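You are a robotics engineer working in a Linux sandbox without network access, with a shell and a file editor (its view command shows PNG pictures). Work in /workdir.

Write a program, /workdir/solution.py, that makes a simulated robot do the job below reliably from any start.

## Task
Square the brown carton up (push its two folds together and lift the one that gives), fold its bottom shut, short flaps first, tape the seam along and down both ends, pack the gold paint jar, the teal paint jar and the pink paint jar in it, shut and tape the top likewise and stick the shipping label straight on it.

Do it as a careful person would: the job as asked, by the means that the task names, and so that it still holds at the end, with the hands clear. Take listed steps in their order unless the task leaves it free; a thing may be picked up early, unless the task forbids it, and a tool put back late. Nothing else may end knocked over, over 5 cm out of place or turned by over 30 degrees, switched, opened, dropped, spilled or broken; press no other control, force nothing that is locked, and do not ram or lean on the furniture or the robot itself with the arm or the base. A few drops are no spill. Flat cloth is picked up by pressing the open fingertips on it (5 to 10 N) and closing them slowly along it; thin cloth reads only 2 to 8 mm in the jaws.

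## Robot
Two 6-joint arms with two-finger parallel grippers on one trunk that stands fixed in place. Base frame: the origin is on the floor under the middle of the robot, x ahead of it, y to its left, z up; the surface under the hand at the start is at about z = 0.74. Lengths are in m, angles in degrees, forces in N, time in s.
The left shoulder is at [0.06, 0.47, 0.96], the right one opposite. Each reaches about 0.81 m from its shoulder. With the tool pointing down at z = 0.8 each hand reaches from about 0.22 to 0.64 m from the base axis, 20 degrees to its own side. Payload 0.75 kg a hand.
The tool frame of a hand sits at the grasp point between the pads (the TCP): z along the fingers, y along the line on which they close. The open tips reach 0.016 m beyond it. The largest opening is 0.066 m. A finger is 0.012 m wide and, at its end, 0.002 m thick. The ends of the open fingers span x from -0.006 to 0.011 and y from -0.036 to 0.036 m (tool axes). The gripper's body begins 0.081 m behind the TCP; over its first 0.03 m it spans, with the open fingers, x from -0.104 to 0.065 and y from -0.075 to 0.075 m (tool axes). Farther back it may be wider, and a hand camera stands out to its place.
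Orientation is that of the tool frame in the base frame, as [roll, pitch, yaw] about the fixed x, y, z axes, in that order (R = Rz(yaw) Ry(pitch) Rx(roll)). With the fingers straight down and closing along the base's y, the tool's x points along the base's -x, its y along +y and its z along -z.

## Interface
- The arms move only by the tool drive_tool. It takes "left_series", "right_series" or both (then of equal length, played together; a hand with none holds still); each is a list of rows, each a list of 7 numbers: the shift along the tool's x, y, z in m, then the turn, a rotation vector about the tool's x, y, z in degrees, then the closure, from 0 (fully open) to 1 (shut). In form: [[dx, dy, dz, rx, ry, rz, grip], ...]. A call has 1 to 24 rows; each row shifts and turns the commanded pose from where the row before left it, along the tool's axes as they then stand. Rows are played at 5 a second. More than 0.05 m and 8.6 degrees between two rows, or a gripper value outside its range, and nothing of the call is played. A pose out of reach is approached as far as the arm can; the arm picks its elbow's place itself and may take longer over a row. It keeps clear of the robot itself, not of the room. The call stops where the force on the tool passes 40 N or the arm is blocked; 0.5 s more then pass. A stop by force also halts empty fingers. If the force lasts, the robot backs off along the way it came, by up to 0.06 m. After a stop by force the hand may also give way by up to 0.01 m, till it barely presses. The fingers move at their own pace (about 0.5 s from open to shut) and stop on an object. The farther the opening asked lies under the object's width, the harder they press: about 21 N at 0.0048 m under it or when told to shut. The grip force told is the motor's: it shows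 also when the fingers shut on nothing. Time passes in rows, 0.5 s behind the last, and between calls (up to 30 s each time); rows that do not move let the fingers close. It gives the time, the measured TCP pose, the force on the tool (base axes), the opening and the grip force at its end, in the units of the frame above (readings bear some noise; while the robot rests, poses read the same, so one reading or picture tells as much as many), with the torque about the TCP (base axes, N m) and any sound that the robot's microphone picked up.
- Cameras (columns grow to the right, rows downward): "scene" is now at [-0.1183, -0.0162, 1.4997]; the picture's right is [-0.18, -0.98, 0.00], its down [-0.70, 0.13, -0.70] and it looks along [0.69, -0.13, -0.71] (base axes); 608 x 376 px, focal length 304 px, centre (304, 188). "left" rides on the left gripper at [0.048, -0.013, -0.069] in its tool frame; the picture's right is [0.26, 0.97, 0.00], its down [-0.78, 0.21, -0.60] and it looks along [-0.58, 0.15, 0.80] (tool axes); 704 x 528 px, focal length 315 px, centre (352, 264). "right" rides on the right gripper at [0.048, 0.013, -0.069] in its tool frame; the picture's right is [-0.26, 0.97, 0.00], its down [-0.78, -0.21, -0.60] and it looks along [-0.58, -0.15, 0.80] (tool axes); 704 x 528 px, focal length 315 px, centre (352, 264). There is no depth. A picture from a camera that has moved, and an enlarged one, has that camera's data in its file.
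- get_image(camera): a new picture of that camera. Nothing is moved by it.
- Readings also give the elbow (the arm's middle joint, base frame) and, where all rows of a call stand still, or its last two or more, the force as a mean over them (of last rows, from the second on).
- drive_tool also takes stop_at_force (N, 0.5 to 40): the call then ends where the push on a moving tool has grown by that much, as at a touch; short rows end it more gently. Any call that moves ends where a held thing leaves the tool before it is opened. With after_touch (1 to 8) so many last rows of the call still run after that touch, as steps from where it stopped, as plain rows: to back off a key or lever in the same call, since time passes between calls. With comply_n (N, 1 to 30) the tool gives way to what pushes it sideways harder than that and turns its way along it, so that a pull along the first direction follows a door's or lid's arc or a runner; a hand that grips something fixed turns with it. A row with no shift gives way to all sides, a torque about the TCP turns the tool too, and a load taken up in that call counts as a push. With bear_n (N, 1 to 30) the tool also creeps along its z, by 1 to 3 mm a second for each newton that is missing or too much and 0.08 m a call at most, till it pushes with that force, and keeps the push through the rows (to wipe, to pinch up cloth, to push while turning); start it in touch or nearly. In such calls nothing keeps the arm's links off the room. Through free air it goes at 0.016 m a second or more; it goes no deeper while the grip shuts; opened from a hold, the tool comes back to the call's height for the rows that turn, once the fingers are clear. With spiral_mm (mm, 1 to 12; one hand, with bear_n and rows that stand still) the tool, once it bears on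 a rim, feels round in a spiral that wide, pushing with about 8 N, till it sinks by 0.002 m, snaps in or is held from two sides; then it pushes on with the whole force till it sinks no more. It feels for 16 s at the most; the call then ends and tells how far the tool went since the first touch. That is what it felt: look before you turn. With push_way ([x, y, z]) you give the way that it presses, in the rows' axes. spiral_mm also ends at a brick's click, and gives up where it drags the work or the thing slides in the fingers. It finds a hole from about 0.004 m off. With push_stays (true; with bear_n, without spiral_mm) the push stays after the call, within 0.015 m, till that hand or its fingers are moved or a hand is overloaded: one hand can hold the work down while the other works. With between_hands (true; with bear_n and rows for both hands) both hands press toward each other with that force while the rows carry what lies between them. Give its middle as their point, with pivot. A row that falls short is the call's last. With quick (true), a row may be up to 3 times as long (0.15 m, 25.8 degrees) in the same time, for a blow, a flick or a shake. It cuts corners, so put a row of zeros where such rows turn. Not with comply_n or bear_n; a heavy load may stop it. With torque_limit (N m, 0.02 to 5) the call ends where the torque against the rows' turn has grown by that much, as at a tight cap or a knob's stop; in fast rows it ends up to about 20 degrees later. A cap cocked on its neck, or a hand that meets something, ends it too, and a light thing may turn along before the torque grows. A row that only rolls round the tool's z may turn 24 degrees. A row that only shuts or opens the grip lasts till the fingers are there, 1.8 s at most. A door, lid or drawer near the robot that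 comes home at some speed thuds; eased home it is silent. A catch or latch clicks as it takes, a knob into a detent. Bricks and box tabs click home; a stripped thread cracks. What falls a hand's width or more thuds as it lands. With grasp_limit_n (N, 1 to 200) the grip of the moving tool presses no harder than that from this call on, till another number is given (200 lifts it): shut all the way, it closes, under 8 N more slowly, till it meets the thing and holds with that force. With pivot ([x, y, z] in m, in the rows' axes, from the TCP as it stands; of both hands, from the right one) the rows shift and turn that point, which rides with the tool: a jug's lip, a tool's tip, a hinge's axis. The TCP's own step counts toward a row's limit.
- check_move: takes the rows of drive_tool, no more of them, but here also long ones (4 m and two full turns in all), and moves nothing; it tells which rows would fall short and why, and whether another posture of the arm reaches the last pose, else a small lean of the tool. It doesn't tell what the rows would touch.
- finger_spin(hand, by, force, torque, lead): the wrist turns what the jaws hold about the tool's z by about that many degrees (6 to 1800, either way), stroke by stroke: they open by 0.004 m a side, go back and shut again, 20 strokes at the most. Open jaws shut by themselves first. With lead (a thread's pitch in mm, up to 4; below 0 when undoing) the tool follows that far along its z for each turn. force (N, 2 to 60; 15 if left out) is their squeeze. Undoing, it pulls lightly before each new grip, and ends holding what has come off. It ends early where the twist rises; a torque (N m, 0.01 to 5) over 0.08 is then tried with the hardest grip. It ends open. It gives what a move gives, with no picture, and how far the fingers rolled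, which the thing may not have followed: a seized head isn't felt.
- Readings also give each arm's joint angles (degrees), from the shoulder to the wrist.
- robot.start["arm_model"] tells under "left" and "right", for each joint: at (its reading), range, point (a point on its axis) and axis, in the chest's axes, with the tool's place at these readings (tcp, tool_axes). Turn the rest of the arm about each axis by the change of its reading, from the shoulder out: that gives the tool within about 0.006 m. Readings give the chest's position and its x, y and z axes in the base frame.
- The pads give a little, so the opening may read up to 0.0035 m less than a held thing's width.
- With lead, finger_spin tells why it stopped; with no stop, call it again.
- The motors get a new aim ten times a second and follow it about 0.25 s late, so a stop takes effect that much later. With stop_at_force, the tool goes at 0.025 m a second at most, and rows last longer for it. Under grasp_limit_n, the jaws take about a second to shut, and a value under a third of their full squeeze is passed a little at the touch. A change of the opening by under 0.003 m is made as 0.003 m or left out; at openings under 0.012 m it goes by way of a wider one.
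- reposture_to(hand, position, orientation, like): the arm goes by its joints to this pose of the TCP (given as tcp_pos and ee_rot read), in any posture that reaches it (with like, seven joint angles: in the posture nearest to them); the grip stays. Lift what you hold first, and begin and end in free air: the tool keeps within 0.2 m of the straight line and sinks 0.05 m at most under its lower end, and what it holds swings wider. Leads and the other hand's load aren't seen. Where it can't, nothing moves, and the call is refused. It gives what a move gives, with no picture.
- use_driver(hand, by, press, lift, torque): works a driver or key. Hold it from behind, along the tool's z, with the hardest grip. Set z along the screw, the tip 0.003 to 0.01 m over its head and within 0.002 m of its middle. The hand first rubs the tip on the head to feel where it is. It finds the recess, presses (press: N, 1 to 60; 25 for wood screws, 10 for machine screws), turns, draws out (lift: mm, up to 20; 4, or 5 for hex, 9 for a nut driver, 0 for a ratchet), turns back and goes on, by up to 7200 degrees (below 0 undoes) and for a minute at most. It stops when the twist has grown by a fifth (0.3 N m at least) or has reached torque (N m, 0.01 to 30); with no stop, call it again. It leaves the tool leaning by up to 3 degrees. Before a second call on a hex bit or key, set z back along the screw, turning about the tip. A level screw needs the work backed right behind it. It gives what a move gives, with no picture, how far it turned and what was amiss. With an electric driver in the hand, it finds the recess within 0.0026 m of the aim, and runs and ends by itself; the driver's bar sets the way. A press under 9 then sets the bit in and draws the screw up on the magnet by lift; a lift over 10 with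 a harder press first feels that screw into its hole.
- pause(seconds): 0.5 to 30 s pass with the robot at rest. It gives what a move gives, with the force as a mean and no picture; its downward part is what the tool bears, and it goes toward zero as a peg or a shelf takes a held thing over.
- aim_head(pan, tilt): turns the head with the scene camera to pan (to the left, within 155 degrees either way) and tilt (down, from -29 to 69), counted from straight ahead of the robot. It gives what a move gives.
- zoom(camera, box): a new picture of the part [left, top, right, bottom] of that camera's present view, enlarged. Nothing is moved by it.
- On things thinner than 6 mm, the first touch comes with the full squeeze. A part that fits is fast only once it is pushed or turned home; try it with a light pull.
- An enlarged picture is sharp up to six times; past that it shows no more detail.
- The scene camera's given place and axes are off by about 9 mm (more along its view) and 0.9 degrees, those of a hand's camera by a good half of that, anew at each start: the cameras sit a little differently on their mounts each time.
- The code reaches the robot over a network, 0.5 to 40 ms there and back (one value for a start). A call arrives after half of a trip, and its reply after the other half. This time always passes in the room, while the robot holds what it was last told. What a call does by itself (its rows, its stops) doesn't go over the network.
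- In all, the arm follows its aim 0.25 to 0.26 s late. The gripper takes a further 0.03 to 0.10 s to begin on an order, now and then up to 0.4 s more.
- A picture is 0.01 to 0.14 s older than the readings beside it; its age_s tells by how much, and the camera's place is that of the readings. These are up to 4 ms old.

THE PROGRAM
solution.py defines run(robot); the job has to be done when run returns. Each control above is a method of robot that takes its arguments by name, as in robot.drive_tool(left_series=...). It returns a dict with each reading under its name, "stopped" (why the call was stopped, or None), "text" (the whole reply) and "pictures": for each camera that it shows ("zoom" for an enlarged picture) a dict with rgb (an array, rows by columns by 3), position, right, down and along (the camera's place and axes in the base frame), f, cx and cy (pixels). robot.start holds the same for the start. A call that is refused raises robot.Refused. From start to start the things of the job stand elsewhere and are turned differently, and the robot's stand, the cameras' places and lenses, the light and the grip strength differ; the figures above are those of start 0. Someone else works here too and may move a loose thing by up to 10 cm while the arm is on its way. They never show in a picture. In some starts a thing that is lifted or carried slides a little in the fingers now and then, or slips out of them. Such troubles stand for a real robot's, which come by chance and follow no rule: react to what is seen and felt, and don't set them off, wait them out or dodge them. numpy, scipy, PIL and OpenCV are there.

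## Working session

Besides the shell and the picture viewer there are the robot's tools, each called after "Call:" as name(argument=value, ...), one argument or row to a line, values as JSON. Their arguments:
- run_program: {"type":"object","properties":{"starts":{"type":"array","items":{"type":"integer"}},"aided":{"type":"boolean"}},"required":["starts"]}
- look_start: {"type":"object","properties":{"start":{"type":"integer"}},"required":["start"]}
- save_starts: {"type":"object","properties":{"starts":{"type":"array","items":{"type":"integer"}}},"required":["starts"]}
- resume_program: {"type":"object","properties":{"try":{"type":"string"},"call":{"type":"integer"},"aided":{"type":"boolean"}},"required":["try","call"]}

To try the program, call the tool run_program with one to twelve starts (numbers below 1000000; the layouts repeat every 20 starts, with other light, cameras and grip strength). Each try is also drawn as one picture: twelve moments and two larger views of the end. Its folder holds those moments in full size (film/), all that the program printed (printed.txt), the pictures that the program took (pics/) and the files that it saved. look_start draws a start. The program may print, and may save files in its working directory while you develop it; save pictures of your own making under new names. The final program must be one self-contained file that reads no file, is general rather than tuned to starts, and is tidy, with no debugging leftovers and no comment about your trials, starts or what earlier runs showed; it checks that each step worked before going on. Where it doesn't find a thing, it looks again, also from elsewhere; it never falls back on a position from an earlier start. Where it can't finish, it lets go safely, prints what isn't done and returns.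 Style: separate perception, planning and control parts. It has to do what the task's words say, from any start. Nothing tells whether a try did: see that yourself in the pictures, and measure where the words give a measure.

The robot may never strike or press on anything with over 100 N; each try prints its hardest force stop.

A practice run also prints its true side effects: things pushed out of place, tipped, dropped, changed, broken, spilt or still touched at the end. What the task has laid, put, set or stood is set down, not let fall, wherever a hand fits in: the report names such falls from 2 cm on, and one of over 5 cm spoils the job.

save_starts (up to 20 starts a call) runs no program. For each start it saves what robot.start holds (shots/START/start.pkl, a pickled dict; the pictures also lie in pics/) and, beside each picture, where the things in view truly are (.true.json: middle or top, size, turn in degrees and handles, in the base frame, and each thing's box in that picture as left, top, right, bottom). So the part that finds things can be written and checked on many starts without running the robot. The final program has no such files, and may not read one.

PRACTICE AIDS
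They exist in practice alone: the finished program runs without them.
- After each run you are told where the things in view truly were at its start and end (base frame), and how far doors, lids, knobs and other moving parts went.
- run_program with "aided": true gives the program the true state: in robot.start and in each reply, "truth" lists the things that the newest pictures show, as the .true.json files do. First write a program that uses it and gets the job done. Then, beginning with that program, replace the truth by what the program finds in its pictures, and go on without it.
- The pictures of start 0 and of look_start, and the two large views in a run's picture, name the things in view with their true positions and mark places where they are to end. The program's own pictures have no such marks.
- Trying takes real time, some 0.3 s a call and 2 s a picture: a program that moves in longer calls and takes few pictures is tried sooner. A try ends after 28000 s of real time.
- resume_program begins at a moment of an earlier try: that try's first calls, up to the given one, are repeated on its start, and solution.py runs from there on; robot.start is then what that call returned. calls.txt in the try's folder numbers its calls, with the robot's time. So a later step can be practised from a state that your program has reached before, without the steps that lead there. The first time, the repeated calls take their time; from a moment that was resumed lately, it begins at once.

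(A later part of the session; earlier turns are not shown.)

```bash
cd /workdir; ls src tools dev; wc -l src/*
```

```text
dev:
common.py
lib.py
opening.py
run.py
x.py

src:
a_geom.py
b_things.py
c_percept.py
d_plan.py
e_control.py
z_dev.py

tools:
b.sh
calib0.py
calib1.py
calib2.py
calib3.py
colours.py
common.py
dry.py
fr.py
g1.py
g2.py
g3.py
j1.py
last.sh
layouts.py
m.sh
mont.py
pt.py
pt1.py
pt2.py
s.sh
show.sh
study.py
terms.py
  176 src/a_geom.py
  128 src/b_things.py
  338 src/c_percept.py
  453 src/d_plan.py
  177 src/e_control.py
   57 src/z_dev.py
 1329 total
```

```bash
cd /workdir; cat src/a_geom.py src/b_things.py
```

```text
import re
from dataclasses import dataclass, replace
from functools import cached_property, lru_cache

import cv2
import numpy as np
from scipy import ndimage, optimize
from scipy.spatial.transform import Rotation

# =====================================================================================================
# Geometry
# =====================================================================================================

UP = np.array([0.0, 0.0, 1.0])


def vec(*parts):
    return np.array(parts, float)


def sin(degrees):
    return np.sin(np.radians(degrees))


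def cos(degrees):
    return np.cos(np.radians(degrees))


def atan(y, x):
    return np.degrees(np.arctan2(y, x))


def norm(v):
    return float(np.linalg.norm(v))


def unit(v):
    return np.asarray(v, float) / norm(v)


def wrap(degrees, period=360):
    return (degrees + period / 2) % period - period / 2


def turn(rotation_vector):
    """Rotation matrix of a rotation vector in degrees."""
    return cv2.Rodrigues(np.radians(np.asarray(rotation_vector, float)))[0]


def turn_of(matrix):
    return np.degrees(Rotation.from_matrix(matrix).as_rotvec())


def rx(degrees):
    return turn((degrees, 0, 0))


def ry(degrees):
    return turn((0, degrees, 0))


def rz(degrees):
    return turn((0, 0, degrees))


def axes(z, y=None, x=None):
    """Axes with the given z, and with y or x as near to the given one as that allows."""
    z = unit(z)
    if y is None:
        y = np.cross(z, x)
    x = unit(np.cross(y, z))
    return np.column_stack([x, np.cross(z, x), z])


class Pose:
    """A place and axes; also a frame in which points and other poses are given."""

    def __init__(self, p, R=np.eye(3)):
        self.p, self.R = np.array(p, float), np.array(R, float)

    def __matmul__(self, other):
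        if isinstance(other, Pose):
            return Pose(self @ other.p, self.R @ other.R)
        return self.p + np.asarray(other, float) @ self.R.T

    def inverse(self):
        return Pose(-self.R.T @ self.p, self.R.T)

    def shifted(self, *shift):
        return Pose(self.p + np.ravel(shift), self.R)

    def toward(self, other, share):
        return Pose(self.p + share * (other.p - self.p), self.R @ turn(share * turn_of(self.R.T @ other.R)))

    @property
    def yaw(self):
        return atan(self.R[1, 0], self.R[0, 0])


# ----- the arms ---------------------------------------------------------------------------------------

HANDS = ("left", "right")
SIDE = {"left": 1, "right": -1}
UPPER_ARM, FOREARM, HAND, ELBOW_OFFSET = 0.3059, 0.3, 0.1997, 11.31
JOINT_RANGE = np.array([[-175, 175], [-104, 70], [2, 178], [-175, 175], [-105, 126], [-175, 175]], float)


def shoulder(hand):
    return vec(0.06, 0.47 * SIDE[hand], 0.96)


def tool_at(hand, joints):
    """Forward kinematics."""
    swing, lift, elbow, twist, bend, roll = joints
    s = -SIDE[hand]
    forearm = rz(s * swing) @ ry(lift + elbow - 90)
    wrist = shoulder(hand) + rz(s * swing) @ ry(lift + ELBOW_OFFSET) @ UP * UPPER_ARM + forearm[:, 0] * FOREARM
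    R = forearm @ rx(s * twist) @ ry(bend) @ rx(s * roll) @ ry(90)
    return Pose(wrist + R[:, 2] * HAND, R)


def joints_for(hand, pose):
    """Inverse kinematics with the elbow up and the wrist bent forward, for a pose within reach."""
    s = -SIDE[hand]
    wrist = pose.p - pose.R[:, 2] * HAND - shoulder(hand)
    swing, out, reach = atan(wrist[1], wrist[0]), norm(wrist[:2]), norm(wrist)
    inner = np.degrees(np.arccos((UPPER_ARM ** 2 + reach ** 2 - FOREARM ** 2) / (2 * UPPER_ARM * reach)))
    lean = atan(out, wrist[2]) - inner
    pitch = atan(UPPER_ARM * cos(lean) - wrist[2], out - UPPER_ARM * sin(lean))
    M = (rz(swing) @ ry(pitch)).T @ pose.R @ ry(-90)
    bend = np.degrees(np.arccos(np.clip(M[0, 0], -1, 1)))
    lift = lean - ELBOW_OFFSET
    return vec(s * swing, lift, pitch + 90 - lift, s * atan(M[1, 0], -M[2, 0]), bend, s * atan(M[0, 1], M[0, 2]))


def within_reach(hand, pose):
    """The pose itself, or the nearest one with the same axes that the arm reaches."""
    wrist = pose @ (0, 0, -HAND) - shoulder(hand)
    return pose.shifted(unit(wrist) * np.clip(norm(wrist), 0.06, UPPER_ARM + FOREARM - 0.006) - wrist)


def flip_wrist(joints):
    """The other posture of the wrist for the same pose."""
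    return wrap(joints * vec(1, 1, 1, 1, -1, 1) + vec(0, 0, 0, 180, 0, 180))


def joints_near(hand, pose, like):
    joints = joints_for(hand, within_reach(hand, pose))
    return min((joints, flip_wrist(joints)), key=lambda option: norm(option - like))


def between(poses, step=0.02, swing=5.0):
    """The poses with more of them in between."""
    path = [poses[0]]
    for first, second in zip(poses, poses[1:]):
        way = first.inverse() @ second
        count = int(np.ceil(max(norm(way.p) / step, norm(turn_of(way.R)) / swing, 1e-9)))
        path += [first.toward(second, (k + 1) / count) for k in range(count)]
    return path


def wrist_travel(hand, first, second):
    """Degrees that the forearm would twist between two poses at its fastest pace; it whirls near a straight wrist."""
    twists = [joints_for(hand, within_reach(hand, first.toward(second, k / 4)))[3] for k in range(5)]
    return 4 * np.abs(wrap(np.diff(twists), 180)).max()


def postures(hand, poses):
    """The joints along the poses, for each of the wrist's two postures; the arm keeps the one that it begins in."""
    joints = np.array([joints_for(hand, within_reach(hand, pose)) for pose in poses])
    return [np.unwrap(each, period=360, axis=0) for each in (joints, flip_wrist(joints))]


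def joint_spare(joints):
    """Degrees to the nearest joint limit."""
    return float(np.minimum(joints - JOINT_RANGE[:, 0], JOINT_RANGE[:, 1] - joints).min())
# ----- the things -------------------------------------------------------------------------------------
# A shape is a list of convex parts, each an array of its corners.

TABLE = 0.74
PLATE_FRONT, PLATE_REAR, PLATE_SIDE, PLATE_TOP = 0.18, -0.24, 0.605, 0.83
JARS = ("gold", "teal", "pink")
JAR_RADIUS, JAR_HEIGHT = 0.024, 0.064
LENGTH, WIDTH, DEPTH, FLAP, CARD = 0.22, 0.15, 0.096, 0.075, 0.0035
LABEL_LENGTH, LABEL_WIDTH, FEEDER_TOP = 0.114, 0.076, 0.815


def block(xs, ys, zs):
    return np.array([(x, y, z) for x in xs for y in ys for z in zs], float)


def cylinder(x, y, radius, zs):
    return np.array([(x + radius * cos(a), y + radius * sin(a), z) for a in range(0, 360, 15) for z in zs])


def placed(pose, shape):
    return [pose @ part for part in shape]


def on_table(x, y, yaw=0.0, height=0.0):
    return Pose((x, y, TABLE + height), rz(yaw))


JAR = [cylinder(0, 0, 0.0238, (0.003, 0.043)), cylinder(0, 0, 0.0225, (0.05, JAR_HEIGHT))]
LABEL = [block((-LABEL_LENGTH / 2, LABEL_LENGTH / 2), (-LABEL_WIDTH / 2, LABEL_WIDTH / 2), (0,))]
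FEEDER = [block((-0.034, 0.086), (-0.06, 0.06), (TABLE - FEEDER_TOP, 0))]
LEAFLET = [np.array([(x, y, z) for x, z in ((0, 0), (0.134, 0.265)) for y in (-0.21, 0.21)])]
LEAFLET_BULK = [block((0.134 * k / 10, 0.19), (-0.21, 0.21), (0, 0.265 * (k + 0.5) / 10)) for k in range(10)]
PLATE = [block((PLATE_REAR, PLATE_FRONT), (-PLATE_SIDE, PLATE_SIDE), (PLATE_TOP - 0.03, PLATE_TOP))]

# The tape gun's frame: from the middle of the roller, x toward the nose, z up as the gun lies on the table.
GUN_AXIS_HEIGHT = 0.029
GUN_ROLL = [cylinder(-0.108, 0.06, 0.054, (-0.023, 0.025))]
GUN_RED = [cylinder(-0.108, 0.06, 0.037, (0.026,)), block((-0.291, -0.166), (0.0235, 0.0435), (-0.017, 0.017))]
GUN = GUN_ROLL + GUN_RED + [cylinder(0, 0, 0.012, (-0.026, 0.026))]

# How far the short and the long flaps of one end are folded in.
FLAPS_OPEN, SHORTS_IN, FLAPS_SHUT = (0, 0), (93, 0), (93, 90)
STANDING, LYING, UPSIDE_DOWN = 0, -90, -180
FLAT_SKEW = 88.0


def wall_frame(kind, side, skew):
    """The middle of a wall's inner face, y outward. Side 1 is the left short wall and the far long one."""
    if kind == "short":
        return Pose((-side * LENGTH / 2, 0, 0), rz(90 * side - skew))
    return Pose(side * WIDTH / 2 * vec(sin(skew), cos(skew), 0), rz(90 - 90 * side))


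HINGE_HEIGHT = {"short": DEPTH / 2 - 0.004, "long": DEPTH / 2}


@lru_cache(maxsize=64)
def carton_panels(skew, flaps, other_flaps):
    panels = []
    for index, (kind, span) in enumerate((("short", WIDTH), ("long", LENGTH))):
        flap = block((0.0025 - span / 2, span / 2 - 0.0025), (0, CARD), (0, FLAP))
        parts = [block((-span / 2, span / 2), (0, CARD), (-DEPTH / 2, DEPTH / 2))]
        parts += [(Pose((0, 0, HINGE_HEIGHT[kind]), rx(angles[index])) @ flap) * (1, 1, end)
                  for end, angles in ((1, flaps), (-1, other_flaps))]
        panels += [wall_frame(kind, side, skew) @ part for side in (1, -1) for part in parts]
    return np.array(panels)


@dataclass(frozen=True)
class Carton:
    """The carton, resting on the table.

    Its frame lies in its middle, with x along the seam toward the right hand and z toward the end that is worked on.
    That end is up while it stands and toward the robot while it lies. Skew is how far it is from square.
    """

    x: float
    y: float
    heading: float = 0.0
    roll: float = STANDING
    skew: float = 0.0
    flaps: tuple = FLAPS_OPEN
    other_flaps: tuple = FLAPS_OPEN

    def but(self, **changes):
        return replace(self, **changes)

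    def at(self, place):
        return self.but(x=place[0], y=place[1], heading=place[2])

    def toward(self, other, share):
        return self.but(**{name: getattr(self, name) + share * (getattr(other, name) - getattr(self, name))
                           for name in ("x", "y", "heading", "roll", "skew")})

    @property
    def place(self):
        return vec(self.x, self.y, self.heading)

    @property
    def p(self):
        return self.pose.p

    @cached_property
    def pose(self):
        R = rz(self.heading) @ ry(self.roll) @ rz(-90)
        return Pose((self.x, self.y, TABLE - (carton_panels(self.skew, self.flaps, self.other_flaps) @ R[2]).min()), R)

    @property
    def shape(self):
        return self.pose @ carton_panels(self.skew, self.flaps, self.other_flaps)

    @property
    def rim(self):
        return self.pose @ Pose((0, 0, DEPTH / 2))

    def hinge(self, kind, hand):
        """On the crease of the flap that this hand works: y outward, z along the open flap."""
        return self.pose @ wall_frame(kind, SIDE[hand], self.skew) @ Pose((0, CARD / 2, HINGE_HEIGHT[kind]))

    @property
    def floor(self):
        """While it lies: on the table under the middle of its lower wall, x away from the robot."""
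        return on_table(self.x, self.y, self.heading) @ Pose((0, WIDTH / 2 * sin(self.skew), 0))

    def skewed(self, skew):
        """While it lies: with another skew and the lower wall left in its place."""
        x, y, _ = self.floor @ (0, -WIDTH / 2 * sin(skew), 0)
        return self.but(x=x, y=y, skew=skew)
```

```bash
cd /workdir; cat src/c_percept.py
```

```text
# =====================================================================================================
# Perception
# =====================================================================================================

# hue, its tolerance, and the ranges of saturation and of brightness; the table is grey with brightness 1
COLOURS = {
    "card": (31, 13, (0.22, 0.61), (0.15, 9)),
    "tape": (30, 6.5, (0.6, 9), (0.25, 9)),
    "brown": (31, 13, (0.22, 9), (0.15, 9)),
    "gold": (43, 6.5, (0.5, 9), (0.5, 9)),
    "teal": (177, 20, (0.4, 9), (0.3, 9)),
    "pink": (331, 16, (0.42, 9), (0.4, 9)),
    "red": (3, 13, (0.42, 9), (0.3, 9)),
    "vivid": (0, 999, (0.33, 9), (0.25, 9)),
    "white": (0, 999, (-9, 0.15), (1.25, 9)),
    "grey": (0, 999, (-9, 0.13), (0.68, 1.3)),
    "dark": (0, 999, (-9, 0.28), (-9, 0.6)),
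}


def ramp(excess, width):
    return np.clip(0.5 + excess / width, 0, 1)


class View:
    """A picture with the camera that took it."""

    def __init__(self, picture, mount=Pose((0, 0, 0)), grey=128.0):
        self.picture = picture
        self.pose = Pose(picture["position"], np.column_stack([picture[k] for k in ("right", "down", "along")])) @ mount
        self.focal, self.centre = picture["f"], vec(picture["cx"], picture["cy"]) - 0.5
        self.size = vec(*picture["rgb"].shape[1::-1])
        self.grey, self.hsv = grey, None

    def pixels(self, points):
        seen = (np.asarray(points) - self.pose.p) @ self.pose.R
        return self.centre + self.focal * seen[..., :2] / np.maximum(seen[..., 2:], 1e-3)

    def on_level(self, pixels, z):
        """Where the rays through the pixels meet a level."""
        flat = (np.asarray(pixels, float) - self.centre) / self.focal
        rays = np.concatenate([flat, np.ones_like(flat[..., :1])], -1) @ self.pose.R.T
        return self.pose.p + rays * (z - self.pose.p[2]) / rays[..., 2:]

    def scale(self, point):
        """Pixels to a metre at a point."""
        return self.focal / ((np.asarray(point) - self.pose.p) @ self.pose.R[:, 2])

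    def colour(self, name):
        """From 0 to 1 for each pixel."""
        if self.hsv is None:
            balanced = cv2.GaussianBlur(np.float32(self.picture["rgb"] / self.grey), (0, 0), 0.7)
            self.hsv = cv2.split(cv2.cvtColor(balanced, cv2.COLOR_RGB2HSV))
        hue, tolerance, *ranges = COLOURS[name]
        match = ramp(tolerance - np.abs(wrap(self.hsv[0] - hue)), 4)
        for channel, (low, high) in zip(self.hsv[1:], ranges):
            match = match * ramp(np.minimum(channel - low, high - channel), 0.1)
        return np.float32(match)

    def mask(self, shape):
        mask = np.zeros(self.picture["rgb"].shape[:2], np.uint8)
        for part in shape:
            corners = np.int32(np.clip(self.pixels(part), -9000, 9000) * 16)
            cv2.fillConvexPoly(mask, cv2.convexHull(corners), 1, cv2.LINE_8, 4)
        return mask

    def at(self, image, points, outside=0.0):
        """The values of an image of this view at points of the room."""
        return sample(image, self.pixels(points), outside)

    def evidence(self, name):
        """1 where a thing of that colour is, -1 where it is not, 0 where an arm may hide it."""
        return (2 * self.colour(name) - 1) * (1 - self.colour("dark"))


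def sample(image, pixels, outside=0.0):
    return ndimage.map_coordinates(image, [pixels[..., 1], pixels[..., 0]], order=1, cval=outside)


def covered(view, evidence, shape):
    mask = view.mask(shape)
    return cv2.mean(evidence, mask)[0] * cv2.countNonZero(mask)


def climb(score, guess, steps, halvings=5):
    """Pattern search for the numbers with the highest score."""
    best, steps = vec(*guess), vec(*steps)
    top = score(best)
    ways = list(np.eye(len(best)))
    ways += [a + sign * b for k, a in enumerate(ways) for b in ways[:k] for sign in (1, -1)]
    for _ in range(halvings + 1):
        for _ in range(12):
            before = top
            for way in ways:
                for sign in (1, -1):
                    while (tried := score(best + sign * way * steps)) > top:
                        best, top = best + sign * way * steps, tried
            if top == before:
                break
        steps = steps / 2
    return best, top


def filled(view, name, shape):
    """The share of a shape's unhidden part that has the colour."""
    mask = view.mask(shape)
    return cv2.mean(view.colour(name), mask)[0] / max(1e-3, cv2.mean(1 - view.colour("dark") * (1 - view.colour(name)), mask)[0])


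# ----- the scene camera's mount and colours -----------------------------------------------------------

def plate_edges():
    """Points on the rear and side edges of the robot's own base plate, and the ways out from them."""
    rear = [((PLATE_REAR, y, PLATE_TOP), (-1, 0, 0)) for y in np.linspace(-0.585, 0.585, 70)]
    sides = [((x, s * PLATE_SIDE, PLATE_TOP), (0, s, 0)) for x in np.linspace(-0.23, -0.08, 25) for s in (1, -1)]
    return (np.array(column, float) for column in zip(*rear, *sides))


def edges_seen(view, reach):
    """The plate's edge points that show as a step from dark to bright, with their pixels and normals."""
    points, ways = plate_edges()
    pixels = view.pixels(points)
    along = view.pixels(points + 0.001 * np.cross(UP, ways)) - pixels
    along /= np.linalg.norm(along, axis=1, keepdims=True) + 1e-9
    normal = along[:, ::-1] * (-1, 1)
    offsets = np.arange(-reach, reach + 0.1, 0.25)
    across = pixels[:, None] + offsets[:, None] * normal[:, None]
    bright = np.float32(view.picture["rgb"].max(2))
    profile = np.mean([sample(bright, across + k * along[:, None], np.nan) for k in (-1, 0, 1)], 0)
    slope = ndimage.gaussian_filter1d(profile, 3, axis=1, order=1, mode="nearest")
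    found = []
    for k in np.flatnonzero(np.isfinite(profile).all(1)):
        peak = slope[k].argmax()
        if 8 <= peak < len(offsets) - 8 and profile[k, peak + 8] > 1.4 * profile[k, peak - 8]:
            before, top, after = slope[k, peak - 1:peak + 2]
            offset = offsets[peak] + 0.125 * (before - after) / (before - 2 * top + after - 1e-9)
            found.append((*points[k], *(pixels[k] + offset * normal[k]), *normal[k]))
    return np.reshape(found, (-1, 7))


def mount_from(pictures):
    """How the scene camera truly sits on its mount, from pictures of the base plate."""
    usual = vec(0.006, 0.006, 0.009, 0.6, 0.6, 0.6)
    numbers = np.zeros(6)

    def mount(x):
        return Pose(x[:3], turn(x[3:]))

    for reach in (16, 7, 4):
        seen = [edges_seen(View(picture, mount(numbers)), reach * picture["f"] / 250) for picture in pictures]

        def misses(x):
            gaps = [np.sum((View(picture, mount(x)).pixels(rows[:, :3]) - rows[:, 3:5]) * rows[:, 5:], 1)
                    for picture, rows in zip(pictures, seen)]
            return np.concatenate([*gaps, 0.25 * x / usual])

        numbers = optimize.least_squares(misses, numbers, loss="cauchy", f_scale=reach / 10, x_scale=usual).x
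    return mount(numbers)


def table_grey(view):
    """The colour of the bare table in this camera."""
    points = block(np.linspace(0.32, 0.6, 15), np.linspace(-0.3, 0.7, 40), (TABLE,))
    colours = np.stack([view.at(np.float32(channel), points) for channel in cv2.split(view.picture["rgb"])], -1)
    return np.median(colours[(colours.min(1) > 0.75 * colours.max(1)) & (colours.max(1) > 0.8 * np.median(colours))], 0)


# ----- the things -------------------------------------------------------------------------------------

def blobs(view, mask, z, least):
    """The middles, on a level, of the patches of at least that area (m2) over the table; the largest first."""
    _, _, stats, middles = cv2.connectedComponentsWithStats(np.uint8(mask > 0.5))
    found = [(area / view.scale(point) ** 2, point)
             for area, point in zip(stats[1:, cv2.CC_STAT_AREA], view.on_level(middles[1:], z))]
    return [point for area, point in sorted(found, key=lambda blob: -blob[0])
            if area > least and 0.17 < point[0] < 0.8 and abs(point[1]) < 0.9]


def find_jar(view, colour, foot=TABLE):
    """The foot of the upright jar of that colour, or None. Its label is left out, and its colour must end with it."""
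    match, evidence = view.colour(colour), view.evidence(colour)
    top, around = [cylinder(0, 0, 0.023, (0.044, JAR_HEIGHT))], [cylinder(0, 0, 0.035, (-0.004, 0.072))]

    def quality(x):
        jar = Pose((*x, foot))
        inside, ring = view.mask(placed(jar, top)), view.mask(placed(jar, around)) & ~view.mask(placed(jar, JAR))
        return cv2.mean(evidence, inside)[0] - 1.5 * cv2.mean(match, ring)[0]

    fits = [climb(quality, point[:2], (0.008, 0.008), 4) for point in blobs(view, match, foot + 0.05, 0.0005)[:4]]
    place, best = max(fits, key=lambda result: result[1], default=(None, 0))
    return Pose((*place, foot)) if best > 0.45 else None


def fit_on_table(view, layers, starts, height=0.0, steps=(0.016, 0.016, 8)):
    """The place and yaw at which the shapes of the layers, each with its evidence, fit best."""
    def score(x):
        return sum(covered(view, evidence, placed(on_table(*x, height), shape)) for evidence, shape in layers)

    rough = max((climb(score, start, steps, 1) for start in starts), key=lambda result: result[1])[0]
    return on_table(*climb(score, rough, np.divide(steps, 4), 3)[0], height)


def find_gun(view):
    """The frame of the tape gun as it lies, or None."""
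    rolls = blobs(view, view.colour("tape"), TABLE + 0.04, 0.002)
    starts = [(*(roll - rz(yaw) @ (-0.11, 0.058, 0))[:2], yaw) for roll in rolls[:3] for yaw in (-30, 10, 50)]
    if not starts:
        return None
    body = np.maximum(view.evidence("tape"), view.evidence("red"))
    gun = fit_on_table(view, [(view.evidence("red"), GUN_RED), (body, GUN_ROLL)], starts, GUN_AXIS_HEIGHT)
    return gun if filled(view, "red", placed(gun, GUN_RED)) > 0.7 else None


def fit_carton(view, evidence, guess, free_skew=False, reach=0.016):
    """The carton that covers the evidence best near a guess, and its score in m2."""
    def carton(x):
        return guess.but(x=x[0], y=x[1], heading=x[2], skew=x[3] if free_skew else guess.skew)

    count = 4 if free_skew else 3
    smooth = cv2.GaussianBlur(evidence, (0, 0), 0.0015 * view.scale(guess.pose.p))
    best, score = climb(lambda x: covered(view, smooth, carton(x).shape), (*guess.place, guess.skew)[:count],
                        (reach, reach, 6, 6)[:count], 4)
    return carton(best), score / view.scale(guess.pose.p) ** 2


def find_carton(view, guess, free_skew=False):
    """The carton, in about the state of the guess, near the guess or at any patch of card; or None."""
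    evidence = view.evidence("brown")
    elsewhere = (guess.but(x=x, y=y) for x, y, _ in blobs(view, view.colour("card"), guess.p[2], 0.015)[:3])
    for start in (guess, *elsewhere):
        carton, _ = fit_carton(view, evidence, start, free_skew)
        around = view.mask(carton.p + 1.2 * (carton.shape - carton.p)) - view.mask(carton.shape)
        if filled(view, "brown", carton.shape) > 0.85 and cv2.mean(view.colour("card"), around)[0] < 0.35:
            return carton
    return None


def bare_table(view, spot):
    return filled(view, "grey", [cylinder(spot[0], spot[1], 0.05, (TABLE,))])


def cloths(view):
    """The rough bulk of each brightly coloured thing on the table."""
    vivid = np.uint8(view.colour("vivid") * (1 - view.colour("brown")) > 0.5)
    shape = []
    for outline in cv2.findContours(vivid, cv2.RETR_EXTERNAL, cv2.CHAIN_APPROX_SIMPLE)[0]:
        points = view.on_level(cv2.convexHull(outline)[:, 0], TABLE + 0.02)
        middle = points.mean(0)
        if cv2.contourArea(outline) > 0.007 * view.scale(middle) ** 2 and 0.2 < middle[0] < 0.8:
            shape.append(points + 0.03 * UP)
    return shape


def paper(view):
    """White paper, its print included."""
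    size = 2 * int(0.006 * view.scale((0.5, 0, TABLE))) + 1
    closed = cv2.morphologyEx(np.uint8(view.colour("white") > 0.5), cv2.MORPH_CLOSE, np.ones((size, size)))
    return np.maximum(view.colour("white"), np.float32(cv2.erode(np.uint8(ndimage.binary_fill_holes(closed)), None)))


def find_label(view, z, yaws=(-25, 0, 25), near=None):
    """The frame of the label where it lies level, x along it, or None."""
    sheet = paper(view)
    best, found = 0.6, None
    for middle in blobs(view, sheet, z, 0.003)[:5]:
        if near is not None and norm(middle[:2] - near[:2]) > 0.12:
            continue
        label = fit_on_table(view, [(2 * sheet - 1, LABEL)], [(*middle[:2], yaw) for yaw in yaws], z - TABLE, (0.008, 0.008, 8))
        inside = view.mask(placed(label, LABEL))
        ring = view.mask(placed(label, [LABEL[0] * 1.3])) - inside
        quality = cv2.mean(sheet, inside)[0] - cv2.mean(sheet, ring)[0]
        if quality > best:
            best, found = quality, label
    return found


def find_leaflet(view):
    """The middle of the foot of the leaflet that stands behind the work, x toward its back, or None."""
    sheet = paper(view)
    middles = blobs(view, sheet, TABLE + 0.13, 0.03)
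    starts = [(middle[0] - 0.067, middle[1], 0) for middle in middles if abs(middle[1]) < 0.5]
    return fit_on_table(view, [(2 * sheet - 1, LEAFLET)], starts) if starts else None


def find_table_edge(view):
    """How far ahead the table begins."""
    xs = np.arange(0.2, 0.36, 0.004)
    top = np.maximum(view.colour("grey"), view.colour("white"))
    bare = np.array([np.quantile(view.at(top, block((x,), np.linspace(-0.45, 0.45, 60), (TABLE,))), 0.8) for x in xs])
    return xs[np.flatnonzero(np.r_[True, bare[1:] < 0.7])[-1]]


class Eyes:
    """Takes the pictures."""

    HEAD, NECK = vec(-0.207, 0, 1.49), 0.083
    SECTORS = ((0, 52), (-30, 52), (30, 52))

    def __init__(self, robot):
        self.robot, self.mount, self.grey, self.last = robot, Pose((0, 0, 0)), 128.0, None

    def picture(self, camera):
        return self.robot.get_image(camera=camera)["pictures"][camera]

    def wide(self, pan, tilt):
        self.robot.aim_head(pan=pan, tilt=tilt)
        self.last = View(self.picture("scene"), self.mount, self.grey)
        return self.last

    def calibrate(self):
        self.mount = mount_from([self.wide(pan, 66).picture for pan in (-130, -70, 70, 130)])
        self.grey = table_grey(self.wide(*self.SECTORS[0]))
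        return View(self.last.picture, self.mount, self.grey)

    def close_up(self, point, radius):
        """An enlarged view of what lies within the radius of the point."""
        way = point - self.HEAD
        out = norm(way[:2]) - self.NECK
        self.robot.aim_head(pan=float(atan(way[1], way[0])), tilt=float(min(69, atan(-way[2], out))))
        middle = self.last.size / 2
        half = middle * min(1, radius * self.last.focal / np.hypot(out, way[2]) / middle[1])
        box = [int(round(edge)) for edge in (*(middle - half), *(middle + half))]
        return View(self.robot.zoom(camera="scene", box=box)["pictures"]["zoom"], self.mount, self.grey)

    def from_hand(self, hand):
        picture = self.picture(hand)
        return View(picture, grey=table_grey(View(picture)))

    def find(self, finder, radius, near=None):
        """What the finder makes of a close look: near a point first, then wherever a wide look shows the thing."""
        found = None if near is None else finder(self.close_up(near, radius))
        if found is not None and norm((found.p - near)[:2]) < radius / 3:
            return found
        for sector in self.SECTORS:
            found = found or finder(self.wide(*sector))
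            if found is not None and (found := finder(self.close_up(found.p, radius))) is not None:
                return found
        return None
```

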